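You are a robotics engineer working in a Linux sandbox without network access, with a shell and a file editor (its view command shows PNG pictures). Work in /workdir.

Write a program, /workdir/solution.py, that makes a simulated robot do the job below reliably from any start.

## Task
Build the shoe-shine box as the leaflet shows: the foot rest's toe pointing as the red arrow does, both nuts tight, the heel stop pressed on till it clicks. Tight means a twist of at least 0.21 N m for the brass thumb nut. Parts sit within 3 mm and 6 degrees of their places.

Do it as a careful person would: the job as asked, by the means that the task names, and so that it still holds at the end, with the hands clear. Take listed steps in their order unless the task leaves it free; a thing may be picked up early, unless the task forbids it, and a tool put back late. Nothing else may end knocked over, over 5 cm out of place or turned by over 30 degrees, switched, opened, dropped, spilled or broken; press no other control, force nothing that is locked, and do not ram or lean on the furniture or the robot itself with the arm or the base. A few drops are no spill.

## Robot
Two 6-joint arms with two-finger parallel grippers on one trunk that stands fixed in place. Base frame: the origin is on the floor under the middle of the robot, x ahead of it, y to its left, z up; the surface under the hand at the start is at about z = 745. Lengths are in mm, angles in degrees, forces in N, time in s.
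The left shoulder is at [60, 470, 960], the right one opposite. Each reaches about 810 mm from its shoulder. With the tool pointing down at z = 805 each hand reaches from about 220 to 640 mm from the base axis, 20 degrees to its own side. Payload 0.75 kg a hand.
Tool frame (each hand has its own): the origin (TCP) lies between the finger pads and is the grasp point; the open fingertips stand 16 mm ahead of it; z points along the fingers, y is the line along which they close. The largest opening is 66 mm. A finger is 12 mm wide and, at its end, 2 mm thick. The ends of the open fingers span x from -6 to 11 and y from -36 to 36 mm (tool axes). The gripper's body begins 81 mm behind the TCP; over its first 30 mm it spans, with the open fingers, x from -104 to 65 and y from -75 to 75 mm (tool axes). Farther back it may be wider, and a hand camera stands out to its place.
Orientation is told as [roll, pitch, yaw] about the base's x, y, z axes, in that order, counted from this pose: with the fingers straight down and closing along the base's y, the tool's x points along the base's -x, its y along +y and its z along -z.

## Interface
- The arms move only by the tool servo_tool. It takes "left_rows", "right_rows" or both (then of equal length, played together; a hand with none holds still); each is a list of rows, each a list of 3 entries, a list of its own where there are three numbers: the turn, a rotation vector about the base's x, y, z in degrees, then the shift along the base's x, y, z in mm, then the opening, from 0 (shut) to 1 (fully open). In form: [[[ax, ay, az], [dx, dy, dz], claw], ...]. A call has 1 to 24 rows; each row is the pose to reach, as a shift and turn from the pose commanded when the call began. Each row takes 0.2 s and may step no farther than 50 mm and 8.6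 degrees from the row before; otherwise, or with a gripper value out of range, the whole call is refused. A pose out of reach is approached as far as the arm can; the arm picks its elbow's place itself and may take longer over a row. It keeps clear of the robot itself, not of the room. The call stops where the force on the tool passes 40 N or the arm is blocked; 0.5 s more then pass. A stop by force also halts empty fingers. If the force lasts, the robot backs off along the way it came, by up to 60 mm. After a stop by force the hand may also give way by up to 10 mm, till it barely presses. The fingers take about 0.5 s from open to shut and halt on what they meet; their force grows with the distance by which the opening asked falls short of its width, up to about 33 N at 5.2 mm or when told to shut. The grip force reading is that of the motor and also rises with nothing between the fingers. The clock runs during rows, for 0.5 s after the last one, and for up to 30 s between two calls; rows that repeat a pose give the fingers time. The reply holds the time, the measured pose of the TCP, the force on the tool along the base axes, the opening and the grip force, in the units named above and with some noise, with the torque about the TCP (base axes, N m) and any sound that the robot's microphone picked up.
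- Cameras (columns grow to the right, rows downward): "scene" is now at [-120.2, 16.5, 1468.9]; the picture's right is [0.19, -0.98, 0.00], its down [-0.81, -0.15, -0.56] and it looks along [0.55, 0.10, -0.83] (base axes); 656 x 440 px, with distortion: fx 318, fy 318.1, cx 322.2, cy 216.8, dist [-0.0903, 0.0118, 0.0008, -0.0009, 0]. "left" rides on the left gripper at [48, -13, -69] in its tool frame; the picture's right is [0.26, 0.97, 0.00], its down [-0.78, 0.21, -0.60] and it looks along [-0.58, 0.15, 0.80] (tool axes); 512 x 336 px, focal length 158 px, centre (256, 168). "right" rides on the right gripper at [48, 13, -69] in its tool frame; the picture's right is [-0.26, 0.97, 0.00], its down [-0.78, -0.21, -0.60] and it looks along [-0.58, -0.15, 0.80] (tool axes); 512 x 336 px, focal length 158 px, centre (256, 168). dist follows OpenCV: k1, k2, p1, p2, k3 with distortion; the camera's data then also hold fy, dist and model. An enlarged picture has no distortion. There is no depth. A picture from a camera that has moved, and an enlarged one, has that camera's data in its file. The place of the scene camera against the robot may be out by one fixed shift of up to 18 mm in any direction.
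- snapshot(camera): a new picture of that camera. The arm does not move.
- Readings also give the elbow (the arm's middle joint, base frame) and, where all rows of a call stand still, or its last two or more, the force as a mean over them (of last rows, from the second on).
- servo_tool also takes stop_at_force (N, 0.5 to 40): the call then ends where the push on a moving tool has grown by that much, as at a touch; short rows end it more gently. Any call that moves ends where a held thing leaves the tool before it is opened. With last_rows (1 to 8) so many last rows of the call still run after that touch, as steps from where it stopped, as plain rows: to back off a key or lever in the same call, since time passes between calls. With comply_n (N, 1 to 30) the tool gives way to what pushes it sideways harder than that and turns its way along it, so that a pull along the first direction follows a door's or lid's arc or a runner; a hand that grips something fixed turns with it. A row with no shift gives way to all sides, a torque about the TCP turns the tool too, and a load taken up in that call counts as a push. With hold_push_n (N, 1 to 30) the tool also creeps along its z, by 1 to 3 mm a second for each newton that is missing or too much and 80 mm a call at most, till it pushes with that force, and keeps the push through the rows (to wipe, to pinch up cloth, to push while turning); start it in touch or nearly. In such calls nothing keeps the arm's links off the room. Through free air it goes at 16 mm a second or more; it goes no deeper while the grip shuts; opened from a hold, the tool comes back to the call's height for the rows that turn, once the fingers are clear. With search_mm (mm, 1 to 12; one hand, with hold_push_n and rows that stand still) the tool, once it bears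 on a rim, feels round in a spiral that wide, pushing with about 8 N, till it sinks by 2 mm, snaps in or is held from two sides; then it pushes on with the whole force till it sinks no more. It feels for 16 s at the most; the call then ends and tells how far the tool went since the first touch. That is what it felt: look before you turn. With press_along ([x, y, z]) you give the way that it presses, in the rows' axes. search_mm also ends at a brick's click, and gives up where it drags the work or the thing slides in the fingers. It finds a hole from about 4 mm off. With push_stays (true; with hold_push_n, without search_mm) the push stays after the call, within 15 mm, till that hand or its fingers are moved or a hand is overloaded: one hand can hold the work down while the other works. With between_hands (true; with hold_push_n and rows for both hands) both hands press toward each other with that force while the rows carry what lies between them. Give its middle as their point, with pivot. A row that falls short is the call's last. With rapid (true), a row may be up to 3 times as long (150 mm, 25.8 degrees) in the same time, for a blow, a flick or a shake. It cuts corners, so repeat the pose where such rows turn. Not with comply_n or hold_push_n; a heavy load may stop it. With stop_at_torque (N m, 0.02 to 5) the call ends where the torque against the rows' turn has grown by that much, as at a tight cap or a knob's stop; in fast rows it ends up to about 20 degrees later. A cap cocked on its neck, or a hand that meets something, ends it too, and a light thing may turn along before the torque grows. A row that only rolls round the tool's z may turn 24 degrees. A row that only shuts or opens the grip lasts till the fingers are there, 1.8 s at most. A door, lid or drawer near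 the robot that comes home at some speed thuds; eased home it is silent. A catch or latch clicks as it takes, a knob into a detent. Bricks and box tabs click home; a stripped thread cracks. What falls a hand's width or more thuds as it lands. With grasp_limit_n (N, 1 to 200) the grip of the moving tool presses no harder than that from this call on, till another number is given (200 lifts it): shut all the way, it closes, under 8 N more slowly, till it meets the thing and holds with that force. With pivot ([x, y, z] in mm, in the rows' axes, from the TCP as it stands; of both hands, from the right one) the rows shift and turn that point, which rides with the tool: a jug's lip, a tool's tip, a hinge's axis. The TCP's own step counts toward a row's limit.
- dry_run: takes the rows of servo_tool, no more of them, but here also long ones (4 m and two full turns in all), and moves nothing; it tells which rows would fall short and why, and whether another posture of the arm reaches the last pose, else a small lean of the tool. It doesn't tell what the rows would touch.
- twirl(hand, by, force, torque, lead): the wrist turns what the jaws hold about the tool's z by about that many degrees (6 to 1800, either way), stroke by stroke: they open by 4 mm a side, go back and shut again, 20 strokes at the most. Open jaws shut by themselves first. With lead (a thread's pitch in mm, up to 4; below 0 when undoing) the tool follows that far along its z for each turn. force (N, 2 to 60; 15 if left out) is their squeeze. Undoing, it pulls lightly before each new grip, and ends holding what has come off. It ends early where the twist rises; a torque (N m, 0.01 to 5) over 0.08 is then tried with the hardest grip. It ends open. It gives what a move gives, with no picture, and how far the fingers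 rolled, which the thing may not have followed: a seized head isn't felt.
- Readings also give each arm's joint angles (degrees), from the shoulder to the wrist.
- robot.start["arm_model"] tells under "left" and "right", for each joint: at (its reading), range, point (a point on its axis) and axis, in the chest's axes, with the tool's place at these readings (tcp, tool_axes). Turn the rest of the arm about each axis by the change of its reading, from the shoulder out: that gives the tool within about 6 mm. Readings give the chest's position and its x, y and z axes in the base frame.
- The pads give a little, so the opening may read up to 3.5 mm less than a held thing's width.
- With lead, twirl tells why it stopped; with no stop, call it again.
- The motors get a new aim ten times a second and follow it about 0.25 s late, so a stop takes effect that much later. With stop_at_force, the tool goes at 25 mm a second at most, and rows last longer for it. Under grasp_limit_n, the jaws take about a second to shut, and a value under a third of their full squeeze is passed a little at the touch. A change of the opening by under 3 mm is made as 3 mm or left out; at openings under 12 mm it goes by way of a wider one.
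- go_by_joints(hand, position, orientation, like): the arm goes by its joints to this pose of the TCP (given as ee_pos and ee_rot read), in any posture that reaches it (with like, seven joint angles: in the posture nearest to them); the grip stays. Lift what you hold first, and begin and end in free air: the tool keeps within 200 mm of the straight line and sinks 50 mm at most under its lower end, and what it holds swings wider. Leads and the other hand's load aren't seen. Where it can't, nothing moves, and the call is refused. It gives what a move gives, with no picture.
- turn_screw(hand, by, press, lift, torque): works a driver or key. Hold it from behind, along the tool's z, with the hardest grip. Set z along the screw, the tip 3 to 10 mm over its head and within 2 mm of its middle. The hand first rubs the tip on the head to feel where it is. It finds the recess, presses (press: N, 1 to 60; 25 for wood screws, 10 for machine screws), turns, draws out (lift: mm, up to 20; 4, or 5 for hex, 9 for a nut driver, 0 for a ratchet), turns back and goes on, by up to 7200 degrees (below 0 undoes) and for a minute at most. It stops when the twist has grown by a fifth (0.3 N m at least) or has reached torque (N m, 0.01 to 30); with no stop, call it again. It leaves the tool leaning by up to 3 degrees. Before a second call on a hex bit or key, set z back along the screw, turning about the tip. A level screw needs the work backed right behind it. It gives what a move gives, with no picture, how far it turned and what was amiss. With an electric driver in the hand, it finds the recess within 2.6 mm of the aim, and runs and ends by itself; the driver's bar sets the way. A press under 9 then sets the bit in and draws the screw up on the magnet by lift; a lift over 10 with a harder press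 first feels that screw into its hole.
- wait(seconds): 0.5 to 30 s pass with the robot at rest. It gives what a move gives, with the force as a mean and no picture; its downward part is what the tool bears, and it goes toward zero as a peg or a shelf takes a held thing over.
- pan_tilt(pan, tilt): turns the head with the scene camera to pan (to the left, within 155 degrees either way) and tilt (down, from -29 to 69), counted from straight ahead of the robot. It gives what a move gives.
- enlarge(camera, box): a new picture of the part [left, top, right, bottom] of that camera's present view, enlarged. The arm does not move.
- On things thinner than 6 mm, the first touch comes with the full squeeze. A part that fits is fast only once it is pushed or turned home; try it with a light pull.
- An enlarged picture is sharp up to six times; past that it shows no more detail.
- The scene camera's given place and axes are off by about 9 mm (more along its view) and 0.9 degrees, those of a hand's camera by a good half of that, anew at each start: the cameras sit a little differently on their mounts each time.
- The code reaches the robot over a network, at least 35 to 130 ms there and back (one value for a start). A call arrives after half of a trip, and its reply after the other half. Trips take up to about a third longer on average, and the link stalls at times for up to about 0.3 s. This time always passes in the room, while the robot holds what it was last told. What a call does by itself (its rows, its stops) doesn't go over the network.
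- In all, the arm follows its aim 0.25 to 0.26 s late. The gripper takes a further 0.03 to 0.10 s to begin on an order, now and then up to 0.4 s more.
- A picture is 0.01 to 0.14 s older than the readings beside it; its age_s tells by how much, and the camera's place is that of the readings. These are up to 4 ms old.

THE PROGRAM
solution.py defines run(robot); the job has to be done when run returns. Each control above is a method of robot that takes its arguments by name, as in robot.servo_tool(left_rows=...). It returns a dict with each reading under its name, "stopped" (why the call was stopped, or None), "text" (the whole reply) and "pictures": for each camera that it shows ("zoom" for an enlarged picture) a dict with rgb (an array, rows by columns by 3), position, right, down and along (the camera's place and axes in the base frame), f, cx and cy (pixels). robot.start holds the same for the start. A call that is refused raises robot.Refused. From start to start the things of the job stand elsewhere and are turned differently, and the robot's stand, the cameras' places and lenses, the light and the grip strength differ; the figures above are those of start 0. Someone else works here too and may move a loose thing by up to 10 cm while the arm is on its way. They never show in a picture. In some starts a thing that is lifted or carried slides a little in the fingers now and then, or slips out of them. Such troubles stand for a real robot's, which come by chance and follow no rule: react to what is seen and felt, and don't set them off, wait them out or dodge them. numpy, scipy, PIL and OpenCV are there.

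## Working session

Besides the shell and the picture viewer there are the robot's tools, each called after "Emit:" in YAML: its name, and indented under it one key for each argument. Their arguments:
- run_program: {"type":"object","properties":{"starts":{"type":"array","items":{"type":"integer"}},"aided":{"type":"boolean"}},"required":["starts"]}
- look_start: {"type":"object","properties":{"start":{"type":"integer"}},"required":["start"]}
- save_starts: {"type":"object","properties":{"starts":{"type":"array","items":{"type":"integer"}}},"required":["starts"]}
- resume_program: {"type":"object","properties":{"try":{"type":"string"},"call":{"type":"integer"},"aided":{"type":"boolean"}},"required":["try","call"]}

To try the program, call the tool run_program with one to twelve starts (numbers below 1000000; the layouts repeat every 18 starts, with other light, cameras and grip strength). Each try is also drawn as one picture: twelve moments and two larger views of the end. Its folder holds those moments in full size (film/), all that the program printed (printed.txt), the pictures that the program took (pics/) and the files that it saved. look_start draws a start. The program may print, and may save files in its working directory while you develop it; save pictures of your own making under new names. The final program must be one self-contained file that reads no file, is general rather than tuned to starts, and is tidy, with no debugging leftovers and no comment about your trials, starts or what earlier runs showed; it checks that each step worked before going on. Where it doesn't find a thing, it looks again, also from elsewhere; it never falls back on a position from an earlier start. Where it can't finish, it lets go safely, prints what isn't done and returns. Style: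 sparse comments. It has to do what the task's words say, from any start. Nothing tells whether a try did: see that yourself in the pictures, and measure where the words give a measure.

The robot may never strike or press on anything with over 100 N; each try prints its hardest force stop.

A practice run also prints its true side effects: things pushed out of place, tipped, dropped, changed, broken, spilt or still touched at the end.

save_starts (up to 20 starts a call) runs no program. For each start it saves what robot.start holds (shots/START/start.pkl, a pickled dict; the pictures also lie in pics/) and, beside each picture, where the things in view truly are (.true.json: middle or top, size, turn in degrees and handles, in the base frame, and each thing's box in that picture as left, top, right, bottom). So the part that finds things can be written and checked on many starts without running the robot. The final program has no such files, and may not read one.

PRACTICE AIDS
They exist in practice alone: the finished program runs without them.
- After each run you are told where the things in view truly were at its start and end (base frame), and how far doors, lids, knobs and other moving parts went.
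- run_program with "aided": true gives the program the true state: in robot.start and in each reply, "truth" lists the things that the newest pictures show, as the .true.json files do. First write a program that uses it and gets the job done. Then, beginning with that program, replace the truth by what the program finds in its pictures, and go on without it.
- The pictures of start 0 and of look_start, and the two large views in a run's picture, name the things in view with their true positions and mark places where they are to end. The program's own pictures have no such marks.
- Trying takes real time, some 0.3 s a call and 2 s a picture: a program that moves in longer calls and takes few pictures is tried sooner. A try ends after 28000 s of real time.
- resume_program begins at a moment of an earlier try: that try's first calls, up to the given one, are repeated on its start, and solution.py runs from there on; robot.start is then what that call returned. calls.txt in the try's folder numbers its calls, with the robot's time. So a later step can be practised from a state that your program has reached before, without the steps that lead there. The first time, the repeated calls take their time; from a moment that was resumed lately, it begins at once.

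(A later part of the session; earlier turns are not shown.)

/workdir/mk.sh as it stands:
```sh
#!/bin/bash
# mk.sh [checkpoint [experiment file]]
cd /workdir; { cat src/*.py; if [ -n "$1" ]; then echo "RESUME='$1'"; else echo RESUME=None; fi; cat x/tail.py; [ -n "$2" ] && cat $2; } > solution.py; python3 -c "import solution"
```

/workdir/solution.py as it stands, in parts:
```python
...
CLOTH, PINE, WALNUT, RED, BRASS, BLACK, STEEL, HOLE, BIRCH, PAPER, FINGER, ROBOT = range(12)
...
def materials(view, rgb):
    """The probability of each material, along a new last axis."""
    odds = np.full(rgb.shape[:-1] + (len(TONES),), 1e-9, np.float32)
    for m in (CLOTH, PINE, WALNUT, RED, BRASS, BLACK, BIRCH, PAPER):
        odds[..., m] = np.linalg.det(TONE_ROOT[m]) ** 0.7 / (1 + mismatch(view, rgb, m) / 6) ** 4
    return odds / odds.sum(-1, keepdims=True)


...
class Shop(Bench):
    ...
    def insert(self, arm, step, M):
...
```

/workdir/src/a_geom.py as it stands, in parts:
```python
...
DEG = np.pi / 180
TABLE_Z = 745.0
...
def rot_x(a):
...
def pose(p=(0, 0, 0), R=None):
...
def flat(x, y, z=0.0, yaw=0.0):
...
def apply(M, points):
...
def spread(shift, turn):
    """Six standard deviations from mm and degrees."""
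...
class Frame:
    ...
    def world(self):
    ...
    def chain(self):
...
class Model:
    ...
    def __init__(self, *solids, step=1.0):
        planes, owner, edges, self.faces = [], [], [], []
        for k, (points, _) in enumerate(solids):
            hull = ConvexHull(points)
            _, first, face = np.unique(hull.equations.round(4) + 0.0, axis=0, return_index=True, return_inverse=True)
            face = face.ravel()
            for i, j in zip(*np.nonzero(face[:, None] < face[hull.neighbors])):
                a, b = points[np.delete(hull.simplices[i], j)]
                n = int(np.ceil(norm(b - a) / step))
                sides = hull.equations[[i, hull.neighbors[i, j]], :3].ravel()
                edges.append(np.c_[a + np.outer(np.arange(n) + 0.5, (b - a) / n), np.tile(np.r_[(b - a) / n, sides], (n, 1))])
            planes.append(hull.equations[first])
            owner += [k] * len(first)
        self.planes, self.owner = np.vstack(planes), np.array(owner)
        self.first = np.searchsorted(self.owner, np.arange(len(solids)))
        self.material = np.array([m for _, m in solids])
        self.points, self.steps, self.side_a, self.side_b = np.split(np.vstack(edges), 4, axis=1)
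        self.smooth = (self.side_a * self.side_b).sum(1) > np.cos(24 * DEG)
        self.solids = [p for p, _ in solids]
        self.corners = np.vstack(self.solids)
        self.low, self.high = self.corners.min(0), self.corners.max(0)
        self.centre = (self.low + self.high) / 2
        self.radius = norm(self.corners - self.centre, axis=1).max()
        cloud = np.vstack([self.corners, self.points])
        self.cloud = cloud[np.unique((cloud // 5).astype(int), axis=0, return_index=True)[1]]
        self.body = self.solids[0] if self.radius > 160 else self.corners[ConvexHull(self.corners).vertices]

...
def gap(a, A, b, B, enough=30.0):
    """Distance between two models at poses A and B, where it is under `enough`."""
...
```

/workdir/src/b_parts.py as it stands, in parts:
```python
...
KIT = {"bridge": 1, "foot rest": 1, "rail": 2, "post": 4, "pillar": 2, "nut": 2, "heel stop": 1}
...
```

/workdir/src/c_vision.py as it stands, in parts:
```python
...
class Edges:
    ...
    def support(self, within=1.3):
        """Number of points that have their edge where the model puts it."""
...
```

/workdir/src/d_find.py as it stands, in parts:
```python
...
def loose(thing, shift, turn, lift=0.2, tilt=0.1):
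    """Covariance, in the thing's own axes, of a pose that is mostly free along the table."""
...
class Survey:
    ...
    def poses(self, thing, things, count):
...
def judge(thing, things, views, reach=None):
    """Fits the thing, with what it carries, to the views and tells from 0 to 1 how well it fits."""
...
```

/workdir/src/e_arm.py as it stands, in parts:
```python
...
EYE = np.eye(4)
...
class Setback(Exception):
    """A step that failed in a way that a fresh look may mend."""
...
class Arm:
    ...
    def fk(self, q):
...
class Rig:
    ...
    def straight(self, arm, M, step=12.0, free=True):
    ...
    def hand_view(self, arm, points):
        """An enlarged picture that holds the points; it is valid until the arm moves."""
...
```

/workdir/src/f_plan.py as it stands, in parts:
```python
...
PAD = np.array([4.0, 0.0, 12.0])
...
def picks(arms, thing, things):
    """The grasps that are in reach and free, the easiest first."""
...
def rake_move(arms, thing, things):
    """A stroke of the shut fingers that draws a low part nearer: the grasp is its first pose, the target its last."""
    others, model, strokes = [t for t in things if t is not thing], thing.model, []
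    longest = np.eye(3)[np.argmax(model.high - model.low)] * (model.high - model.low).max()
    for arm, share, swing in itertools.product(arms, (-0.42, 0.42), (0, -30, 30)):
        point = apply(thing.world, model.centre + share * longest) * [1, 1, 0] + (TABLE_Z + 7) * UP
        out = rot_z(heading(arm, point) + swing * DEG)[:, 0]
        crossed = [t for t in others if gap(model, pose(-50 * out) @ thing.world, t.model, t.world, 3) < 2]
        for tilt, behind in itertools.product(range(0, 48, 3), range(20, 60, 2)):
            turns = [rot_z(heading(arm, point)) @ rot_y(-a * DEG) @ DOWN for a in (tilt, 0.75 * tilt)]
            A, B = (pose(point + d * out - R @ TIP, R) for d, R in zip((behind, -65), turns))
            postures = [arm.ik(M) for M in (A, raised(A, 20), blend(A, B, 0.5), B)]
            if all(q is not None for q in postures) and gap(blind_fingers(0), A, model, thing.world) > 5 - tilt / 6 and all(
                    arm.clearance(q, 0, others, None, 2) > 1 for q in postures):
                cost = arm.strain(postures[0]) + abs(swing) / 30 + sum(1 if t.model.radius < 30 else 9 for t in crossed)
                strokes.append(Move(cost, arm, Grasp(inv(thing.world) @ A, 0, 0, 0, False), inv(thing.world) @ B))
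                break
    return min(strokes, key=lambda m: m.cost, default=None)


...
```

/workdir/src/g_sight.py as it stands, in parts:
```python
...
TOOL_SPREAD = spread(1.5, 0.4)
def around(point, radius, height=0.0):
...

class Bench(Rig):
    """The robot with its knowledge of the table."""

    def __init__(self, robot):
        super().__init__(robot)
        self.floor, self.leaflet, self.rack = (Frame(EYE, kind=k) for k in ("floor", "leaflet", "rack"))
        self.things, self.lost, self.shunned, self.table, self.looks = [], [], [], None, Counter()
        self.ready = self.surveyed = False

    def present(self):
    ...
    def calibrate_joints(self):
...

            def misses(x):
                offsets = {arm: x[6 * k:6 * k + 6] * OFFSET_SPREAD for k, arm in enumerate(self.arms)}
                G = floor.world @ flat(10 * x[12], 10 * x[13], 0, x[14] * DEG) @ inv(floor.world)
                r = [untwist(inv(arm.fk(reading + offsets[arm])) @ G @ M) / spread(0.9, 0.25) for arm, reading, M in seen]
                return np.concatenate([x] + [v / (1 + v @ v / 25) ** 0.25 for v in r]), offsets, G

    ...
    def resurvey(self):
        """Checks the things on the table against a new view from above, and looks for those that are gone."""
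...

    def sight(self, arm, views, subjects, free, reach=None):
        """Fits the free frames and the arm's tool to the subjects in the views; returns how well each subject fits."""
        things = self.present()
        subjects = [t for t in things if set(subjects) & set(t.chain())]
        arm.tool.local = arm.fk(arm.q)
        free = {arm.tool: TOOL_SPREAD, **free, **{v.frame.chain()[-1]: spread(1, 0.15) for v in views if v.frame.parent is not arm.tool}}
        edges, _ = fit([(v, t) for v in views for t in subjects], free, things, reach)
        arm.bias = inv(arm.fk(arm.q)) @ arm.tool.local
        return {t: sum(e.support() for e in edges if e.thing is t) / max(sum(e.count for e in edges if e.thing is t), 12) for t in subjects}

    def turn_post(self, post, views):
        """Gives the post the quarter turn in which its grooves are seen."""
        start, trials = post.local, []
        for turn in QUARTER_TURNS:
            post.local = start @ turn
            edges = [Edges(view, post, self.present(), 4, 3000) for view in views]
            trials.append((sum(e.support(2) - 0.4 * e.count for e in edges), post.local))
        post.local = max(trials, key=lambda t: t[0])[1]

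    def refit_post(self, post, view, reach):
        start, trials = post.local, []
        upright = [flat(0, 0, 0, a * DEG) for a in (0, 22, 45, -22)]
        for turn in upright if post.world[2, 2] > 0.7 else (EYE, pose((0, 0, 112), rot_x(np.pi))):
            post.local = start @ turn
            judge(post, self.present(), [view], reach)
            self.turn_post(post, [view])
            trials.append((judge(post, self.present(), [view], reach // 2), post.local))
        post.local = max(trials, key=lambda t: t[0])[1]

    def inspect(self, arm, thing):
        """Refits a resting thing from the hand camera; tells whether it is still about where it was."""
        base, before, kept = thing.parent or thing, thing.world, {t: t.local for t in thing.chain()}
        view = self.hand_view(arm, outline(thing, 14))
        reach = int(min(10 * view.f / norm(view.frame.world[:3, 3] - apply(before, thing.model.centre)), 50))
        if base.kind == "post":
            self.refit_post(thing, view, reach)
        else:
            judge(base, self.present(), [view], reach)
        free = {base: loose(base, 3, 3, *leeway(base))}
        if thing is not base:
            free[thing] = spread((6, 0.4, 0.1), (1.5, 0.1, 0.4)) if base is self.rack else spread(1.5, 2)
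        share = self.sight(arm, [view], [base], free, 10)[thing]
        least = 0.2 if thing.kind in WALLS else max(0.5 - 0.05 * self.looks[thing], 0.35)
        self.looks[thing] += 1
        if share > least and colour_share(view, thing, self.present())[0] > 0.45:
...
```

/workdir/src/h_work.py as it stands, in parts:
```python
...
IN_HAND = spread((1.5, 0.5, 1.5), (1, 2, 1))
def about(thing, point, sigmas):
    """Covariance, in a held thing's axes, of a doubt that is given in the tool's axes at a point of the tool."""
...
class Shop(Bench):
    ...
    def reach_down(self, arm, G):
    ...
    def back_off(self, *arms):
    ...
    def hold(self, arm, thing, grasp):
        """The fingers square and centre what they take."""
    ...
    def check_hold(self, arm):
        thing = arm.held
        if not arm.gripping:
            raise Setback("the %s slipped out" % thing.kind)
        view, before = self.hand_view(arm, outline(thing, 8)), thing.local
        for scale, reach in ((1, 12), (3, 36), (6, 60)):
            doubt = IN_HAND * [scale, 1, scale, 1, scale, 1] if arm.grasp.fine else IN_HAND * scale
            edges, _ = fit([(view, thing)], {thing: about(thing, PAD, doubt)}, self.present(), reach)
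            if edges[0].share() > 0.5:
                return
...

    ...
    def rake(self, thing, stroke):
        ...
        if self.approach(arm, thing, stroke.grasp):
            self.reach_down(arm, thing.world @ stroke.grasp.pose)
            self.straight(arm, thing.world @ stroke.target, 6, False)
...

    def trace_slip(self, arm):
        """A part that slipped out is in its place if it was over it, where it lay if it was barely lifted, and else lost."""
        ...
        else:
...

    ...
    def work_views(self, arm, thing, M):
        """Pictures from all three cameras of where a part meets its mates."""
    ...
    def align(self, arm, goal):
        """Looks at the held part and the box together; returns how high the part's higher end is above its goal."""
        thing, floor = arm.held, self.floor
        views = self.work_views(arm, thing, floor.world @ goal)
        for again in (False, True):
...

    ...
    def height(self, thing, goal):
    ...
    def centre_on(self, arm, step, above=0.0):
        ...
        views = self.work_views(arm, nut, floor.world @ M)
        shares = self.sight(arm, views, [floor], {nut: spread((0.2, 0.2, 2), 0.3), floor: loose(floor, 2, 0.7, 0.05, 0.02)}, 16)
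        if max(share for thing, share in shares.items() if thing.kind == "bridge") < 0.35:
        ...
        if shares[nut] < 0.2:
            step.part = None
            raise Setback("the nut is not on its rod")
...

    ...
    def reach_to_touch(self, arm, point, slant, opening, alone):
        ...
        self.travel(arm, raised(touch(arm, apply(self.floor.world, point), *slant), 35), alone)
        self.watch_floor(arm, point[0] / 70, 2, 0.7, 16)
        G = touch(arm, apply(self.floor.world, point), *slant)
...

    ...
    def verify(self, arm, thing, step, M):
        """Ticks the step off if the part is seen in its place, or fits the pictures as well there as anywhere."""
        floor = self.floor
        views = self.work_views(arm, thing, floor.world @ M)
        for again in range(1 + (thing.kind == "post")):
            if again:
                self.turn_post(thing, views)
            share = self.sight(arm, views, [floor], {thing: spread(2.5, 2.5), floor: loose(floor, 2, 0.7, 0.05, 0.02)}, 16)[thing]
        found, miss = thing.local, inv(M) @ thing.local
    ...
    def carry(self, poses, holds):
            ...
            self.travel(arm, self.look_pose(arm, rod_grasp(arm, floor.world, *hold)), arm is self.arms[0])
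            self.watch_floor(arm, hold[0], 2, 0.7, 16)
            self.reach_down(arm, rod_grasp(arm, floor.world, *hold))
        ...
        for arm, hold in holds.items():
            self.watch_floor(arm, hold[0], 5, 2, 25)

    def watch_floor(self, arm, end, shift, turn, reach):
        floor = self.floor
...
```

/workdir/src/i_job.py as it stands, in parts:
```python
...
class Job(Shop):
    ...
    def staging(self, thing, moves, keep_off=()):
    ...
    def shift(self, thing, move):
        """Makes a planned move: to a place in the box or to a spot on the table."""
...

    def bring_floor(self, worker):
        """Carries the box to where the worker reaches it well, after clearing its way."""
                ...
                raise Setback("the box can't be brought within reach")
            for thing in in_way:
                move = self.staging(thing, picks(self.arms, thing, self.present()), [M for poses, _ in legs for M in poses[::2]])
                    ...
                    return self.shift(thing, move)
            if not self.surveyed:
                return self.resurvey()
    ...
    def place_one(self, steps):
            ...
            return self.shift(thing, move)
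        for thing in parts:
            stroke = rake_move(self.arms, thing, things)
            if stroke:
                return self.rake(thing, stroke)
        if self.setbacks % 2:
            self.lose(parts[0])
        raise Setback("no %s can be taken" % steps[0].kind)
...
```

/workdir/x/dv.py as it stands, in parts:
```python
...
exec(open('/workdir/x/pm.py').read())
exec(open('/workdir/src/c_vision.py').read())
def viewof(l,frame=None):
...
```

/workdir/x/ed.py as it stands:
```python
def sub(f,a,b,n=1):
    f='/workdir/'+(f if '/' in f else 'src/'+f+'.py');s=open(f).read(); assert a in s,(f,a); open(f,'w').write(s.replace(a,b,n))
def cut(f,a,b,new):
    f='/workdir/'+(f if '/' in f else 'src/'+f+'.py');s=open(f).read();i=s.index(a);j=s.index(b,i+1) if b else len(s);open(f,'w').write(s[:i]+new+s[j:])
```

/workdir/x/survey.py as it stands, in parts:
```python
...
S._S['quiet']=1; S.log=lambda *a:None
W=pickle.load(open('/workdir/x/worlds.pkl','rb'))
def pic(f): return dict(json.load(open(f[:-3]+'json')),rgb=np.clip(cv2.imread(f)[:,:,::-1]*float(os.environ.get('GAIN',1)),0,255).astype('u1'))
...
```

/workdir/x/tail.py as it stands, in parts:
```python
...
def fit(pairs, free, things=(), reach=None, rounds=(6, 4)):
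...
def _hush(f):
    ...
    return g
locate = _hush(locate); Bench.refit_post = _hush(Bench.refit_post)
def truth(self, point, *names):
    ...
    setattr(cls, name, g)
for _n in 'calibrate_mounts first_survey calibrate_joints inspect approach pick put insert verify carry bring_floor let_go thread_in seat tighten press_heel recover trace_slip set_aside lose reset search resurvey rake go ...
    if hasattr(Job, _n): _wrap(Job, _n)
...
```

```bash
cd /workdir; cat > /tmp/e3.py <<'EOF'
import sys; sys.path.insert(0,'/workdir/x')
from ed import *
sub('c_vision','''    return odds / odds.sum(-1, keepdims=True)''','''    odds[..., PAPER] *= np.clip((252 - rgb[..., 0]) / 10, 0.1, 1)
    return odds / odds.sum(-1, keepdims=True)''')
EOF
python3 /tmp/e3.py; ./mk.sh; cp solution.py /tmp/new1/; cd /tmp; export OMP_NUM_THREADS=1 OPENBLAS_NUM_THREADS=1; (SOL=/tmp/new1 python3 /workdir/x/survey.py /workdir/runs/027_*134 /workdir/runs/007_* /workdir/runs/027_*{109,119,121} > /tmp/s_new2 2>&1 &) ; (SOL=/tmp/new1 python3 /workdir/x/survey.py /workdir/runs/006_start* > /tmp/s_new1 2>&1 &); sleep 50; cat /tmp/s_new1 /tmp/s_new2; cat x/mock.py
```

```text
006_start0 18s flo 0.93 lea  rac 0.78 bri 0.76 foo 0.89 rai 0.93 rai 0.91 pos 0.82 pos 0.73 pos 0.74 pos 0.68 pil 0.86 pil 0.85 nut 0.91 nut 0.90 hee 0.92
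006_start1 20s flo 0.90 lea  rac 0.75 bri 0.76 foo 0.86 rai 0.88 rai 0.87 pos 0.80 pos 0.68 pos 0.65 !64 pos 0.55 !11 pil 0.82 pil 0.79 nut 0.74 nut 0.67 !11 hee 0.78
027_start134 22s flo 0.75 lea  rac 0.74 bri 0.62 foo 0.47 !9 rai 0.94 rai 0.86 pos 0.82 pos 0.82 pos 0.71 pos 0.70 pil 0.79 pil 0.74 nut 0.81 nut 0.72 hee 0.87
007_start12 19s flo 0.88 lea  rac 0.76 bri 0.76 foo 0.85 rai 0.93 rai 0.92 pos 0.71 pos 0.70 pos 0.65 pos LOST pil 0.83 pil 0.82 nut 0.85 nut 0.81 hee 0.85cat: x/mock.py: No such file or directory
```

```bash
cd /workdir; cat > /tmp/e4.py <<'EOF'
import sys; sys.path.insert(0,'/workdir/x')
from ed import *
cut('g_sight','    def sight(self','    def turn_post','''    def sight(self, arm, views, subjects, free, reach=None):
        """Fits the free frames and the arm's tool to the views; returns how well each subject fits, with what it carries."""
        things = self.present()
        subjects = [t for t in things if set(subjects) & set(t.chain())]
        arm.tool.local = arm.fk(arm.q)
        free = {arm.tool: TOOL_SPREAD, **free, **{v.frame.chain()[-1]: spread(1, 0.15) for v in views if v.frame.parent is not arm.tool}}
        edges, _ = fit([(v, t) for v in views for t in subjects], free, things, reach)
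        arm.bias = inv(arm.fk(arm.q)) @ arm.tool.local
        own = {t: [e for e in edges if t in e.thing.chain()] for t in subjects}
        return {t: sum(e.support() for e in own[t]) / max(sum(e.count for e in own[t]), 12) for t in subjects}

    def sight_box(self, arm, views, free, doubt=(2, 0.7), reach=16, least=0.24):
        floor = self.floor
        shares = self.sight(arm, views, [floor, *free], {**free, floor: loose(floor, *doubt, 0.05, 0.02)}, reach)
        if shares[floor] < least:
            raise Setback("the box is not where it was")
        return shares

''')
cut('g_sight','    def refit_post','    def inspect','''    def refit(self, thing, view, reach):
        """Fits the thing from its present pose and from those that look much the same."""
        start, trials = thing.local, []
        for change in [EYE] + look_alikes(thing):
            thing.local = start @ change
            score = judge(thing, self.present(), [view], reach)
            if thing.kind == "post":
                self.turn_post(thing, [view])
                score = judge(thing, self.present(), [view], reach // 2)
            trials.append((score + 0.015 * (change is EYE), thing.local))
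        thing.local = max(trials, key=lambda t: t[0])[1]

''')
sub('g_sight','''        if base.kind == "post":
            self.refit_post(thing, view, reach)
        else:
            judge(base, self.present(), [view], reach)
''','''        self.refit(base, view, reach)
''')
sub('g_sight','max(0.5 - 0.05 * self.looks[thing], 0.35)','max(0.45 - 0.05 * self.looks[thing], 0.35)')
sub('g_sight','class Bench(Rig):','''def look_alikes(thing):
    """Changes of pose that leave most of a thing's outline as it is."""
    if thing.kind == "post":
        return [flat(0, 0, 0, a * DEG) for a in (22, 45, -22)] if thing.world[2, 2] > 0.7 else [pose((0, 0, 112), rot_x(np.pi))]
    if thing.kind in ("rail", "bridge", "foot rest"):
        return [pose(d * thing.model.lengthwise) for d in (-28, -14, 14, 28)] + [flat(5, 0, 0, np.pi)] * (thing.kind == "foot rest")
    return []


class Bench(Rig):''')
sub('a_geom','''        self.centre = (self.low + self.high) / 2
''','''        self.centre, self.lengthwise = (self.low + self.high) / 2, np.eye(3)[np.argmax(self.high - self.low)]
''')
sub('f_plan','longest = np.eye(3)[np.argmax(model.high - model.low)] * (model.high - model.low).max()','longest = model.lengthwise * (model.high - model.low)')
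sub('f_plan','range(0, 48, 3)','range(0, 55, 3)')
cut('h_work','        thing, floor = arm.held, self.floor\n        views = self.work_views(arm, thing, floor.world @ goal)','    def misses','''        thing = arm.held
        views = self.work_views(arm, thing, self.floor.world @ goal)
        if self.sight_box(arm, views, {thing: about(thing, PAD, IN_HAND)})[thing] < 0.3 or not arm.gripping:
            self.check_hold(arm)
            self.sight_box(arm, views, {thing: about(thing, PAD, IN_HAND)})
        return self.height(thing, goal)

''')
cut('h_work','        shares = self.sight(arm, views, [floor], {nut','            step.part = None','''        if self.sight_box(arm, views, {nut: spread((0.2, 0.2, 2), 0.3)})[nut] < 0.2:
''')
sub('h_work','''share = self.sight(arm, views, [floor], {thing: spread(2.5, 2.5), floor: loose(floor, 2, 0.7, 0.05, 0.02)}, 16)[thing]''','''share = self.sight_box(arm, views, {thing: spread(2.5, 2.5)}, least=0)[thing]''')
sub('h_work','''        floor = self.floor
        views = self.work_views(arm, thing, floor.world @ M)
        for again''','''        views = self.work_views(arm, thing, self.floor.world @ M)
        for again''')
cut('h_work','    def watch_floor',None,'''    def watch_floor(self, arm, end, *leeways):
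        """Refits the box from a look at one end of it."""
        self.sight_box(arm, [self.hand_view(arm, around(apply(self.floor.world, (70 * end, 0, 21)), 105, 110))], {}, *leeways)
''')
sub('h_work','self.watch_floor(arm, point[0] / 70, 2, 0.7, 16)','self.watch_floor(arm, point[0] / 70)')
sub('h_work','self.watch_floor(arm, hold[0], 2, 0.7, 16)','self.watch_floor(arm, hold[0])')
sub('h_work','self.watch_floor(arm, hold[0], 5, 2, 25)','self.watch_floor(arm, hold[0], (5, 2), 25)')
sub('i_job','''    def bring_floor(self''','''    def clear_away(self, things, keep_off):
        """Takes the first of the things that can be moved off these poses of the floor; tells whether there is one."""
        for thing in things:
            move = self.staging(thing, picks(self.arms, thing, self.present()), keep_off)
            if move:
                self.shift(thing, move)
                return True
        return False

    def make_room(self, parts):
        """Clears away the nearest loose neighbour of parts that can't be taken."""
        room = [flat(*part.world[:2, 3], TABLE_Z, yaw) for part in parts for yaw in (0, np.pi / 2)]
        crowd = [t for t in self.present() if t.kind in KIT and t.parent is None and any(gap(self.floor.model, M, t.model, t.world) < 0 for M in room)]
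        return self.clear_away(sorted(crowd, key=lambda t: min(gap(t.model, t.world, p.model, p.world, 150) for p in parts)), room)

    def bring_floor(self''')
cut('i_job','            for thing in in_way:','            if not self.surveyed','''            if self.clear_away(in_way, [M for poses, _ in legs for M in poses[::2]]):
                return
''')
sub('i_job','''        if self.setbacks % 2:
            self.lose''','''        if self.setbacks and self.make_room(parts):
            return
        if self.setbacks % 2:
            self.lose''')
sub('x/tail.py','Bench.refit_post = _hush(Bench.refit_post)','Bench.refit = _hush(Bench.refit)')
sub('x/tail.py','rake go_on_with','rake make_room go_on_with')
EOF
python3 /tmp/e4.py; ./mk.sh; cat /tmp/s_new1 /tmp/s_new2; cat x/mock.py; sed -n 150,200p x/tail.py
```

```text
006_start0 18s flo 0.93 lea  rac 0.78 bri 0.76 foo 0.89 rai 0.93 rai 0.91 pos 0.82 pos 0.73 pos 0.74 pos 0.68 pil 0.86 pil 0.85 nut 0.91 nut 0.90 hee 0.92
006_start1 20s flo 0.90 lea  rac 0.75 bri 0.76 foo 0.86 rai 0.88 rai 0.87 pos 0.80 pos 0.68 pos 0.65 !64 pos 0.55 !11 pil 0.82 pil 0.79 nut 0.74 nut 0.67 !11 hee 0.78
006_start10 17s flo 0.92 lea  rac 0.79 bri 0.74 foo 0.93 rai 0.95 rai 0.94 pos 0.87 pos 0.75 pos 0.80 pos 0.73 pil 0.84 pil 0.84 nut 0.87 nut 0.80 hee 0.92
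006_start11 18s flo 0.91 lea  rac 0.72 bri 0.78 foo 0.91 rai 0.93 rai 0.91 pos 0.78 pos 0.77 pos 0.72 pos 0.65 pil 0.82 pil 0.83 nut 0.88 nut 0.84 hee 0.86
006_start2 18s flo 0.92 lea  rac 0.78 bri 0.83 foo 0.89 rai 0.90 rai 0.83 pos 0.80 pos 0.74 pos 0.58 !64 pos 0.56 pil 0.81 pil 0.82 nut 0.84 nut 0.85 hee 0.87
006_start3 21s flo 0.80 lea  rac 0.70 bri 0.74 foo 0.76 rai 0.84 rai 0.82 pos 0.64 pos 0.61 pos 0.59 pos 0.47 !22 pil 0.74 pil 0.72 nut 0.71 nut 0.68 hee 0.80
027_start134 22s flo 0.75 lea  rac 0.74 bri 0.62 foo 0.47 !9 rai 0.94 rai 0.86 pos 0.82 pos 0.82 pos 0.71 pos 0.70 pil 0.79 pil 0.74 nut 0.81 nut 0.72 hee 0.87
007_start12 19s flo 0.88 lea  rac 0.76 bri 0.76 foo 0.85 rai 0.93 rai 0.92 pos 0.71 pos 0.70 pos 0.65 pos LOST pil 0.83 pil 0.82 nut 0.85 nut 0.81 hee 0.85
007_start13 20s flo 0.82 lea  rac 0.75 bri 0.75 foo 0.65 rai 0.85 rai 0.84 pos 0.69 pos 0.69 pos 0.69 pos 0.68 pil 0.76 pil 0.77 nut 0.78 nut 0.73 hee 0.83
007_start14 19s flo 0.92 lea  rac 0.79 bri 0.85 foo 0.90 rai 0.92 rai 0.91 pos 0.78 pos 0.71 pos 0.69 pos 0.55 pil 0.85 pil 0.83 nut 0.90 nut 0.81 hee 0.91
007_start15 18s flo 0.89 lea  rac 0.77 bri 0.75 foo 0.88 rai 0.92 rai 0.91 pos 0.79 pos 0.74 pos 0.70 pos 0.74 pil 0.81 pil 0.84 nut 0.87 nut 0.87 hee 0.91
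007_start16 19s flo 0.93 lea  rac 0.80 bri 0.93 foo 0.90 rai 0.95 rai 0.92 pos 0.73 pos 0.74 pos 0.68 pos 0.68 !9 pil 0.84 pil 0.83 nut 0.91 nut 0.90 hee 0.94
"""mock.py layout [slip:N:height] [move:N] : kinematic stand-in, only to smoke-test the program's logic"""
import sys,os,pickle,time,shutil;sys.path.insert(0,'/workdir')
import solution as S
from solution import *
print=S._print if hasattr(S,'_print') else print
W=pickle.load(open('/workdir/x/worlds.pkl','rb'))
def rgb_of(m,n):
    h0,h1,b=TONE_MEAN[m]+[-.25,-.1,0];b+=.45*(abs(n[2])-.7)+.16*n[0]+.09*n[1];g=b-(h0+h1)/3;return np.clip(np.exp([g+h0,g,g+h1])-6,0,255)
def render(C,f,cx,cy,w,h,solids):
    im=np.zeros((h*2,w*2,3),'u1');im[:]=(60,55,50);Z=np.zeros((h*2,w*2),'f4');f,cx,cy=2*f,2*cx-.5,2*cy-.5;Ci=inv(C)
    for model,M in solids:
        P=Ci@M;c=apply(P,model.centre)
        if c[2]+model.radius<5 or model.radius<400 and c[2]>model.radius and (abs(f*c[0]/c[2]+cx-w)-w>2*f*model.radius/(c[2]-model.radius)): continue
        if not hasattr(model,'polys'):
            model.polys=[]
            for pl,k in zip(model.planes,model.owner):
                p=model.solids[k];p=p[abs(p@pl[:3]+pl[3])<.03]
                if len(p)>2: d=p-p.mean(0);u=unit(d[0]);model.polys.append((p[np.argsort(np.arctan2(d@np.cross(pl[:3],u),d@u))],pl[:3],model.material[k]))
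        for p,n,m in model.polys:
            p=apply(P,p);nc=P[:3,:3]@n;d=nc@p[0]
            if d>=0 or p[:,2].max()<8: continue
            if p[:,2].min()<8:
                o=[]
                for a,b in zip(p,np.roll(p,-1,0)):
                    if a[2]>=8:o.append(a)
                    if (a[2]-8)*(b[2]-8)<0:o.append(a+(b-a)*(8-a[2])/(b[2]-a[2]))
                p=np.array(o)
            uv=f*p[:,:2]/p[:,2:]+[cx,cy];lo=np.maximum(np.floor(uv.min(0)),0).astype(int);hi=np.minimum(np.ceil(uv.max(0))+1,[2*w,2*h]).astype(int)
            if (hi<=lo).any(): continue
            k=np.zeros((hi-lo)[::-1],'u1');cv2.fillPoly(k,[np.clip((uv-lo)*16,-2**27,2**27).round().astype('i4')],1,8,4)
            z=((nc[0]*(np.arange(lo[0],hi[0])-cx)/f/d).astype('f4')[None]+((nc[1]*(np.arange(lo[1],hi[1])-cy)/f+nc[2])/d).astype('f4')[:,None])
            R=np.s_[lo[1]:hi[1],lo[0]:hi[0]];k=(k>0)&(z>Z[R]);Z[R][k]=z[k];im[R][k]=rgb_of(RED if m==STEEL and len(p)==3 else m,M[:3,:3]@n)
    return cv2.resize(im,(w,h),interpolation=cv2.INTER_AREA)
class Mock:
    class Refused(Exception): pass
    def __init__(s,k,opts):
        s.T=[Frame(M,kind=kk) for kk,M in W[k][0]];s.rack,s.floor=[[t for t in s.T if t.kind==kk][0] for kk in('rack','floor')];s.T+=[Frame(flat(x,0,6,np.pi/2),s.rack,kind=kk) for x,kk in RACK_SLOTS]
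        s.table=Model(slab(W[k][1],700,745,CLOTH),step=50);s.arms={n:Arm(n) for n in('left','right')};s.t=0;s.opts=opts;s.picks=0;s.steps=[x for g in leaflet_steps() for x in g];s.n=0
        for a in s.arms.values(): a.reading=a.ik(pose((350,170*a.side,1030),DOWN));a.cmd=a.fk(a.reading);a.width=66;a.tool.local=a.cmd;a.rod=None
        s.head=pose((-120,0,1469),rot_y(48*DEG)@np.array([[0,0,1],[-1,0,0],[0,-1,0.]]));s.start=s.reply()
    def reply(s,stopped=None,**k):
        r=dict(time=s.t,stopped=stopped,text=k.pop('text',''),pictures=k)
        for n,a in s.arms.items():
            M=a.fk(a.reading);r.update({n+'_joint angles':np.insert(a.reading/DEG*([-1,1,1,-1,1,-1] if a.side>0 else 1),2,0),n+'_ee_pos':M[:3,3],n+'_ee_rot':Rotation.from_matrix(M[:3,:3]@DOWN).as_euler('xyz',degrees=True),n+'_grip_width':a.width,n+'_wrist_force':[0,0,0],n+'_wrist_torque':[0,0,getattr(a,'tw',0)]})
        return r
    def seat(s,t):
        for st in s.steps:
            if st.kind==t.kind:
                for M in st.poses:
                    d=untwist(inv(s.floor.world@M)@t.world)
                    if norm(d[:2])<5 and norm(d[3:5])<.2 and (abs(wrap(d[5],np.pi/2 if t.kind=='post' else 7))<.15 or t.kind in ROUND): return M@flat(0,0,0,round(d[5]/np.pi*2)*np.pi/2),d[2]
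    def drop(s,a):
        t=a.held;a.held=None;st=s.seat(t);t.attach(None)
        a.tw=0
        if st: t.parent,t.local=s.floor,raised(st[0],max(getattr(t,'h',6.5),0) if t.kind=='nut' else 2.4*(t.kind=='heel stop'));return
        if t.kind in WALLS:
            L=inv(s.rack.world)@t.world
            if abs(L[1,3])<30 and L[2,3]<60: t.parent,t.local=s.rack,flat(round(L[0,3]/47)*47,L[1,3],6,np.pi/2);return
            t.local=t.local@pose(R=rot_x(np.pi/2))
        if t.kind=='post' and t.world[2,3]>790: t.local=t.local@pose(R=rot_x(np.pi/2))
        c=apply(t.world,t.model.centre);t.local=rest_on(t.kind,levelled(t.world[:3,:3]),*c[:2],ground_at(*c[:2],s.T))
    def fingers(s,a,w):
        if w>a.width+.1:
            if a.held: s.drop(a)
            a.rod=None;a.width=w
        elif not a.held and a.rod is None and w<a.width-.1:
            M=a.tool.world;best=(w,None)
            for t in s.T:
                P=inv(t.world)@M
                for pad in([4,0,12],[1,0,8],[7,0,14]):
                    d=[t.model.cast(apply(P,np.array(pad)+[0,e*(a.width/2+1.5),0]),-e*P[None,:3,1])[0][0] for e in SIGNS]
                    if max(d)<a.width+3 and a.width+3-sum(d)-1>best[0]: best=(a.width+3-sum(d)-1,t)
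            a.width,t=best
            if t is s.floor: a.rod=inv(t.world)@M
            elif t: t.attach(a.tool);a.held=t;s.picks+=1;a.z0=t.world[2,3];a.rest=t.world
    def go(s,a,M):
        q=a.ik(M,True)
        if q is None: print('mock: out of reach');return
        q=q+a.sag(q);b=a.band(q);q0=a.reading[5];a.reading=np.clip(a.reading,q-b,q+b);a.tool.local=a.fk(a.reading);t=a.held
        if t:
            st=s.seat(t);low=st[1] if st else apply(t.world,t.model.corners)[:,2].min()-745
            if st and t.kind=='nut':
                t.h=getattr(t,'h',6.5)-max(a.reading[5]-q0,0)/2/np.pi;a.tw=max(-t.h,0)*360*.005;low-=max(t.h,0)
            if st and t.kind=='heel stop': low-=2.4
            if low<0: a.reading=a.ik(raised(a.tool.local,-low),True);a.tool.local=a.fk(a.reading)
    def servo_tool(s,left_rows=None,right_rows=None,**k):
        rows={n:r for n,r in(('left',left_rows),('right',right_rows)) if r};A={n:s.arms[n].cmd for n in rows};n_=len(next(iter(rows.values())));assert 0<n_<25 and all(len(r)==n_ for r in rows.values());s.t+=.5;text=''
        for i in range(n_):
            s.t+=.2
            for n,r in rows.items():
                a=s.arms[n];v,d,c=r[i];M=pose(A[n][:3,3]+d,rotmat(np.array(v)*DEG)@A[n][:3,:3]);assert norm(M[:3,3]-a.cmd[:3,3])<50 and (norm(rv:=rotvec(M[:3,:3]@a.cmd[:3,:3].T))<8.6*DEG or norm(rv)<24*DEG and norm(np.cross(rv,M[:3,2]))<.01) and 0<=c<=1
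                a.cmd=M;s.go(a,M);s.fingers(a,66*c)
                if getattr(a,'tw',0)>k.get('stop_at_torque',9): a.cmd=a.fk(a.reading-a.sag(a.reading));return s.reply('stopped in row 1: the torque grew by the amount asked')
                for t in s.T:
                    if t.kind=='heel stop' and t.parent is s.floor and a.width<3 and t.local[2,3]>181 and norm((p:=apply(inv(t.world)@a.tool.world,TIP))[:2])<12 and p[2]<8: t.local=raised(t.local,-2.4);text='heard: click'
                for o in list(s.opts):
                    if o[0]=='slip' and a.held and s.picks==int(o[1]) and a.held.world[2,3]-a.z0>float(o[2]):
                        s.opts.remove(o);print('mock: slip',a.held.kind);s.drop(a);a.width=0
                        for x in rows: b=s.arms[x];b.cmd=b.fk(b.reading-b.sag(b.reading))
                        return s.reply('stopped in row %d (%s hand): the held thing left the tool; the commanded pose is now the measured one'%(i,n))
                    if o[0]=='move' and not a.held and s.picks==int(o[1]) and a.width>15:
                        for t in s.T:
                            if t.parent is None and t.kind not in('rack','leaflet') and o in s.opts and (t.kind=='floor')==(len(o)>4) and norm(t.world[:3,3]-M[:3,3])<(250 if len(o)>4 else 150): s.opts.remove(o);t.local=flat(float(o[2]),float(o[3]))@t.local;print('mock: moved',t.kind)
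            L,R=s.arms.values()
            if L.rod is not None and R.rod is not None:
                p=[apply(a.tool.world,PAD) for a in(L,R)];q=[apply(a.rod,PAD) for a in(L,R)];yaw=np.arctan2(*(p[0]-p[1])[1::-1])-np.arctan2(*(q[0]-q[1])[1::-1]);c=(p[0]+p[1])/2-rot_z(yaw)@(q[0]+q[1])/2;s.floor.local=flat(*c[:2],745,yaw)
        return s.reply(text=text)
    def go_by_joints(s,hand,position,orientation,like):
        a=s.arms[hand];a.cmd=pose(position,Rotation.from_euler('xyz',orientation,degrees=True).as_matrix()@DOWN);s.go(a,a.cmd);return s.reply()
    def twirl(s,hand,by,force=15,torque=None,lead=0):
        a=s.arms[hand];s.fingers(a,0);s.go(a,raised(a.cmd,-12));s.fingers(a,a.width+8);a.cmd=a.tool.world;return s.reply(text=os.environ.get('TWIRL','twirl'))
    def wait(s,seconds): return s.reply()
    def pan_tilt(s,pan,tilt): return s.reply()
    def snapshot(s,camera): C=s.head;return s.reply(scene=dict(rgb=np.zeros((440,656,3),'u1'),position=C[:3,3],right=C[:3,0],down=C[:3,1],along=C[:3,2],f=318,cx=328,cy=220,dist=[0]*5))
    def enlarge(s,camera,box):
        C,f,w,h=(s.head,318,656,440) if camera=='scene' else (s.arms[camera].tool.world@s.arms[camera].mount,157.8,512,336)
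        assert 0<=box[0]<box[2]<=w and 0<=box[1]<box[3]<=h
        z=min(w/(box[2]-box[0]),h/(box[3]-box[1]));cx,cy=(w/2-box[0])*z,(h/2-box[1])*z
        solids=[(s.table,EYE),(BASE_PLATE.model,EYE)]+[(t.model,t.world) for t in s.T]+[x for n,a in s.arms.items() for x in a.shape(a.reading,a.width)[:1 if n==camera else 4]]
        return s.reply(zoom=dict(rgb=render(C,f*z,cx,cy,w,h,solids),f=f*z,cx=cx,cy=cy))
k=int(sys.argv[1]);d='/tmp/mock%d'%k+os.environ.get('TAG','');shutil.rmtree(d,True);os.makedirs(d);os.chdir(d);S.DUMP=False;m=Mock(k,[o.split(':') for o in sys.argv[2:]]);t0=time.time();S.run(m)
print('mock',k,'in box:',sum(t.parent is m.floor for t in m.T),'%.0fs'%(time.time()-t0))
    try:
        if RESUME:
            shop, _S['n'], extra = min((load_state('/workdir/' + p, r) for p in RESUME.split(',')), key=lambda s: abs(s[0].reply['time'] - robot.start.get('time', 0)))
            for k, v in dict(clicked=False, ready=True, surveyed=False, shunned=[], site_pose=shop.floor.world, setbacks=0).items(): shop.__dict__.setdefault(k, v)
            for a in shop.arms: a.__dict__.setdefault('adrift', False); a.__dict__.setdefault('target', None)
            for g, g2 in zip(shop.steps, leaflet_steps()):
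                for s, s2 in zip(g, g2): s.proud = s2.proud; s.__dict__.setdefault('done', s.part is not None)
            if 'left_ee_pos' in robot.start: shop.take(robot.start)
            _S['shop'] = shop
            if 'experiment' in globals(): return experiment(shop, extra)
        else: shop = _S['shop'] = Job(r)
        shop.build(); shop.finish()
    except (Exception, KeyboardInterrupt) as e:
        log(traceback.format_exc()); print('EXC', repr(e))
    _print('placed', sum(s.done for g in _S['shop'].steps for s in g), 'of 18')
    log('END t%.0f c%.0f' % (_S['t'], time.process_time()))
```

```bash
cd /workdir; sed -i "s/2\.4\*(t.kind=='heel stop')/1.2*(t.kind=='heel stop')/; s/low-=2\.4/low-=1.2/; s/t.local\[2,3\]>181 /t.local[2,3]>181.5 /; s/raised(t.local,-2.4);text='heard: click'/raised(t.local,-1.2);text='heard: snap'/" x/mock.py; cd /tmp; export OMP_NUM_THREADS=1 OPENBLAS_NUM_THREADS=1; sleep 100; cat /tmp/s_new1 /tmp/s_new2 | sort | cut -c1-200; (python3 /workdir/x/mock.py 11 > /tmp/m11 2>&1 &); (python3 /workdir/x/mock.py 1 > /tmp/m1 2>&1 &); sleep 470; cat /tmp/m11 /tmp/m1; tail -3 /tmp/mock11/log.txt /tmp/mock1/log.txt
```

```text
006_start0 18s flo 0.93 lea  rac 0.78 bri 0.76 foo 0.89 rai 0.93 rai 0.91 pos 0.82 pos 0.73 pos 0.74 pos 0.68 pil 0.86 pil 0.85 nut 0.91 nut 0.90 hee 0.92
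006_start1 20s flo 0.90 lea  rac 0.75 bri 0.76 foo 0.86 rai 0.88 rai 0.87 pos 0.80 pos 0.68 pos 0.65 !64 pos 0.55 !11 pil 0.82 pil 0.79 nut 0.74 nut 0.67 !11 hee 0.78
006_start10 17s flo 0.92 lea  rac 0.79 bri 0.74 foo 0.93 rai 0.95 rai 0.94 pos 0.87 pos 0.75 pos 0.80 pos 0.73 pil 0.84 pil 0.84 nut 0.87 nut 0.80 hee 0.92
006_start11 18s flo 0.91 lea  rac 0.72 bri 0.78 foo 0.91 rai 0.93 rai 0.91 pos 0.78 pos 0.77 pos 0.72 pos 0.65 pil 0.82 pil 0.83 nut 0.88 nut 0.84 hee 0.86
006_start2 18s flo 0.92 lea  rac 0.78 bri 0.83 foo 0.89 rai 0.90 rai 0.83 pos 0.80 pos 0.74 pos 0.58 !64 pos 0.56 pil 0.81 pil 0.82 nut 0.84 nut 0.85 hee 0.87
006_start3 21s flo 0.80 lea  rac 0.70 bri 0.74 foo 0.76 rai 0.84 rai 0.82 pos 0.64 pos 0.61 pos 0.59 pos 0.47 !22 pil 0.74 pil 0.72 nut 0.71 nut 0.68 hee 0.80
006_start4 21s flo 0.90 lea  rac 0.74 bri 0.82 foo 0.90 rai 0.89 rai 0.85 pos 0.71 !10 pos 0.71 pos 0.67 pos 0.65 pil 0.82 pil 0.78 nut 0.88 nut 0.80 hee 0.85
006_start5 19s flo 0.87 lea  rac 0.75 bri 0.89 foo 0.90 rai 0.95 rai 0.94 pos 0.85 pos 0.73 pos 0.73 !9 pos 0.72 pil 0.82 pil 0.81 nut 0.85 nut 0.84 hee 0.86
006_start6 18s flo 0.93 lea  rac 0.77 bri 0.85 foo 0.92 rai 0.94 rai 0.94 pos 0.77 pos 0.75 pos 0.70 pos 0.69 pil 0.86 pil 0.84 nut 0.87 nut 0.85 hee 0.90
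006_start7 20s flo 0.88 lea  rac 0.77 bri 0.80 foo 0.86 rai 0.89 rai 0.89 pos 0.76 pos 0.73 pos 0.55 !13 pos 0.52 pil 0.82 pil 0.74 nut 0.85 nut 0.77 hee 0.87
006_start8 21s flo 0.86 lea  rac 0.77 bri 0.83 foo 0.85 rai 0.89 rai 0.86 pos 0.82 pos 0.82 pos 0.67 pos 0.53 pil 0.74 pil 0.76 nut 0.83 nut 0.80 hee 0.84
006_start9 20s flo 0.91 lea  rac 0.79 bri 0.86 foo 0.88 rai 0.91 rai 0.89 pos 0.85 pos 0.78 pos 0.74 pos 0.60 pil 0.79 pil 0.79 nut 0.87 nut 0.87 hee 0.86
007_start12 19s flo 0.88 lea  rac 0.76 bri 0.76 foo 0.85 rai 0.93 rai 0.92 pos 0.71 pos 0.70 pos 0.65 pos LOST pil 0.83 pil 0.82 nut 0.85 nut 0.81 hee 0.85
007_start13 20s flo 0.82 lea  rac 0.75 bri 0.75 foo 0.65 rai 0.85 rai 0.84 pos 0.69 pos 0.69 pos 0.69 pos 0.68 pil 0.76 pil 0.77 nut 0.78 nut 0.73 hee 0.83
007_start14 19s flo 0.92 lea  rac 0.79 bri 0.85 foo 0.90 rai 0.92 rai 0.91 pos 0.78 pos 0.71 pos 0.69 pos 0.55 pil 0.85 pil 0.83 nut 0.90 nut 0.81 hee 0.91
007_start15 18s flo 0.89 lea  rac 0.77 bri 0.75 foo 0.88 rai 0.92 rai 0.91 pos 0.79 pos 0.74 pos 0.70 pos 0.74 pil 0.81 pil 0.84 nut 0.87 nut 0.87 hee 0.91
007_start16 19s flo 0.93 lea  rac 0.80 bri 0.93 foo 0.90 rai 0.95 rai 0.92 pos 0.73 pos 0.74 pos 0.68 pos 0.68 !9 pil 0.84 pil 0.83 nut 0.91 nut 0.90 hee 0.94
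007_start17 21s flo 0.91 lea  rac 0.79 bri 0.81 foo 0.89 rai 0.91 rai 0.90 pos 0.86 pos 0.76 pos 0.67 pos 0.63 pil 0.80 pil 0.79 nut 0.79 nut 0.78 hee 0.81
027_start109 23s flo 0.90 lea  rac 0.75 bri 0.82 foo 0.88 rai 0.95 rai 0.94 pos 0.85 pos 0.73 pos 0.67 pos LOST pil 0.88 pil 0.83 nut 0.88 !11 nut 0.87 hee 0.92
027_start119 17s flo 0.92 lea  rac 0.76 bri 0.74 foo 0.92 rai 0.93 rai 0.92 pos 0.82 pos 0.76 pos 0.73 pos 0.72 pil 0.86 pil 0.85 nut 0.90 nut 0.87 hee 0.89
027_start121 21s flo 0.93 lea  rac 0.79 bri 0.89 foo 0.85 rai 0.93 rai 0.89 pos 0.73 pos 0.74 pos 0.71 pos 0.64 pil 0.83 pil 0.83 nut 0.88 nut 0.87 hee 0.92
027_start134 22s flo 0.75 lea  rac 0.74 bri 0.62 foo 0.47 !9 rai 0.94 rai 0.86 pos 0.82 pos 0.82 pos 0.71 pos 0.70 pil 0.79 pil 0.74 nut 0.81 nut 0.72 hee 0.87tail: option used in invalid context -- 3
```

```bash
sleep 120; cat /tmp/m11 /tmp/m1; for d in 11 1; do tail -n 2 /tmp/mock$d/log.txt; grep -E "PRINT|make_room|rake|NOT ACC" /tmp/mock$d/log.txt; grep -c PLACED /tmp/mock$d/log.txt; done
```

```text
1234    park L t1646 c526
1234    park R t1646 c526
 498  rake rail(763.4 -465.3 745.0 y166.1 t0.0) . t596 c238
 513  rake rail(763.5 -465.4 745.0 y166.1 t0.0) . t621 c243
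 526  rake rail(763.5 -465.4 745.0 y166.1 t0.0) . t639 c249
 539  rake rail(763.5 -465.4 745.0 y166.1 t0.0) . t658 c254
 552  rake rail(763.5 -465.4 745.0 y166.1 t0.0) . t676 c260
 565  rake rail(763.5 -465.4 745.0 y166.1 t0.0) . t694 c266
 578  rake rail(763.5 -465.4 745.0 y166.1 t0.0) . t713 c272
 591  rake rail(763.5 -465.4 745.0 y166.1 t0.0) . t731 c277
 604  rake rail(763.5 -465.4 745.0 y166.1 t0.0) . t750 c282
 617  rake rail(763.5 -465.4 745.0 y166.1 t0.0) . t768 c286
 630  rake rail(763.5 -465.4 745.0 y166.1 t0.0) . t786 c290
 643  rake rail(763.5 -465.4 745.0 y166.1 t0.0) . t805 c294
 656  rake rail(763.5 -465.4 745.0 y166.1 t0.0) . t823 c299
 669  rake rail(763.5 -465.4 745.0 y166.1 t0.0) . t842 c304
 682  rake rail(763.5 -465.4 745.0 y166.1 t0.0) . t860 c309
 695  rake rail(763.5 -465.4 745.0 y166.1 t0.0) . t878 c313
 708  rake rail(763.5 -465.4 745.0 y166.1 t0.0) . t897 c317
 721  rake rail(763.5 -465.4 745.0 y166.1 t0.0) . t915 c322
 734  rake rail(763.5 -465.4 745.0 y166.1 t0.0) . t934 c328
 747  rake rail(763.5 -465.4 745.0 y166.1 t0.0) . t952 c333
 760  rake rail(763.5 -465.4 745.0 y166.1 t0.0) . t970 c336
 773  rake rail(763.5 -465.4 745.0 y166.1 t0.0) . t989 c340
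 786  rake rail(763.5 -465.4 745.0 y166.1 t0.0) . t1007 c343
 799  rake rail(763.5 -465.4 745.0 y166.1 t0.0) . t1026 c347
 812  rake rail(763.5 -465.4 745.0 y166.1 t0.0) . t1044 c352
 825  rake rail(763.5 -465.4 745.0 y166.1 t0.0) . t1062 c355
 838  rake rail(763.5 -465.4 745.0 y166.1 t0.0) . t1081 c359
 851  rake rail(763.5 -465.4 745.0 y166.1 t0.0) . t1099 c363
 864  rake rail(763.5 -465.4 745.0 y166.1 t0.0) . t1118 c368
 877  rake rail(763.5 -465.4 745.0 y166.1 t0.0) . t1136 c374
 890  rake rail(763.5 -465.4 745.0 y166.1 t0.0) . t1154 c380
 903  rake rail(763.5 -465.4 745.0 y166.1 t0.0) . t1173 c386
 916  rake rail(763.5 -465.4 745.0 y166.1 t0.0) . t1191 c392
 929  rake rail(763.5 -465.4 745.0 y166.1 t0.0) . t1210 c397
 942  rake rail(763.5 -465.4 745.0 y166.1 t0.0) . t1228 c403
 955  rake rail(763.5 -465.4 745.0 y166.1 t0.0) . t1246 c409
 968  rake rail(763.5 -465.4 745.0 y166.1 t0.0) . t1265 c415
 981  rake rail(763.5 -465.4 745.0 y166.1 t0.0) . t1283 c420
 994  rake rail(763.5 -465.4 745.0 y166.1 t0.0) . t1302 c425
1007  rake rail(763.5 -465.4 745.0 y166.1 t0.0) . t1320 c431
1020  rake rail(763.5 -465.4 745.0 y166.1 t0.0) . t1338 c438
1033  rake rail(763.5 -465.4 745.0 y166.1 t0.0) . t1357 c443
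1046  rake rail(763.5 -465.4 745.0 y166.1 t0.0) . t1375 c448
1059  rake rail(763.5 -465.4 745.0 y166.1 t0.0) . t1394 c453
1072  rake rail(763.5 -465.4 745.0 y166.1 t0.0) . t1412 c458
1085  rake rail(763.5 -465.4 745.0 y166.1 t0.0) . t1430 c463
1098  rake rail(763.5 -465.4 745.0 y166.1 t0.0) . t1449 c468
1111  rake rail(763.5 -465.4 745.0 y166.1 t0.0) . t1467 c474
1124  rake rail(763.5 -465.4 745.0 y166.1 t0.0) . t1486 c481
1137  rake rail(763.5 -465.4 745.0 y166.1 t0.0) . t1504 c487
1150  rake rail(763.5 -465.4 745.0 y166.1 t0.0) . t1522 c493
1163  rake rail(763.5 -465.4 745.0 y166.1 t0.0) . t1541 c498
1176  rake rail(763.5 -465.4 745.0 y166.1 t0.0) . t1559 c503
1189  rake rail(763.5 -465.4 745.0 y166.1 t0.0) . t1578 c509
1202  rake rail(763.5 -465.4 745.0 y166.1 t0.0) . t1596 c515
1215  rake rail(763.5 -465.4 745.0 y166.1 t0.0) . t1614 c520
1228  rake rail(763.5 -465.4 745.0 y166.1 t0.0) . t1633 c526
14
 893   fit#474 heel:0.94/136 | heel[-0.0 0.2 -0.3 0.1 -0.3 0.0]
 893  insert R heel stop (-77.0 0.0 181.0 y180.0 t0.0) t1091 c530
 126  PRINT Setback: the post is not where it was
21
```

```bash
cd /workdir; pkill -f mock.py; cat > /tmp/e5.py <<'EOF'
import sys; sys.path.insert(0,'/workdir/x')
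from ed import *
sub('i_job','''        if self.setbacks and self.make_room(parts):
            return
''','')
sub('i_job','''        for thing in parts:
            stroke''','''        if self.setbacks and self.make_room(parts):
            return
        for thing in parts:
            stroke''')
cut('h_work','            self.reach_down(arm, thing.world @ stroke','    def trace_slip','''            before = thing.world
            self.reach_down(arm, before @ stroke.grasp.pose)
            self.straight(arm, before @ stroke.target, 6, False)
            self.back_off(arm)
            self.lost.append(thing)
            self.resurvey()
            if gap(thing.model, thing.world, thing.model, before) < 0 and norm(thing.world[:3, 3] - before[:3, 3]) < 8:
                raise Setback("the %s doesn't come nearer" % thing.kind)

''')
sub('h_work','if gap(thing.model, thing.world, thing.model, before) < 0 and norm(','if norm(')
EOF
python3 /tmp/e5.py; ./mk.sh; cat /tmp/m1; grep -E "PLACED" /tmp/mock1/log.txt | tail -n 3
```

```text
 830      PLACED pillar [0.0 0.2 0.1 -0.1 0.1 0.3] 0.84
 857      PLACED pillar [-0.0 -0.0 -0.0 -0.0 0.0 -0.5] 0.81
 885      PLACED foot rest [-0.1 -0.1 0.0 0.2 0.0 0.0] 0.86
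```

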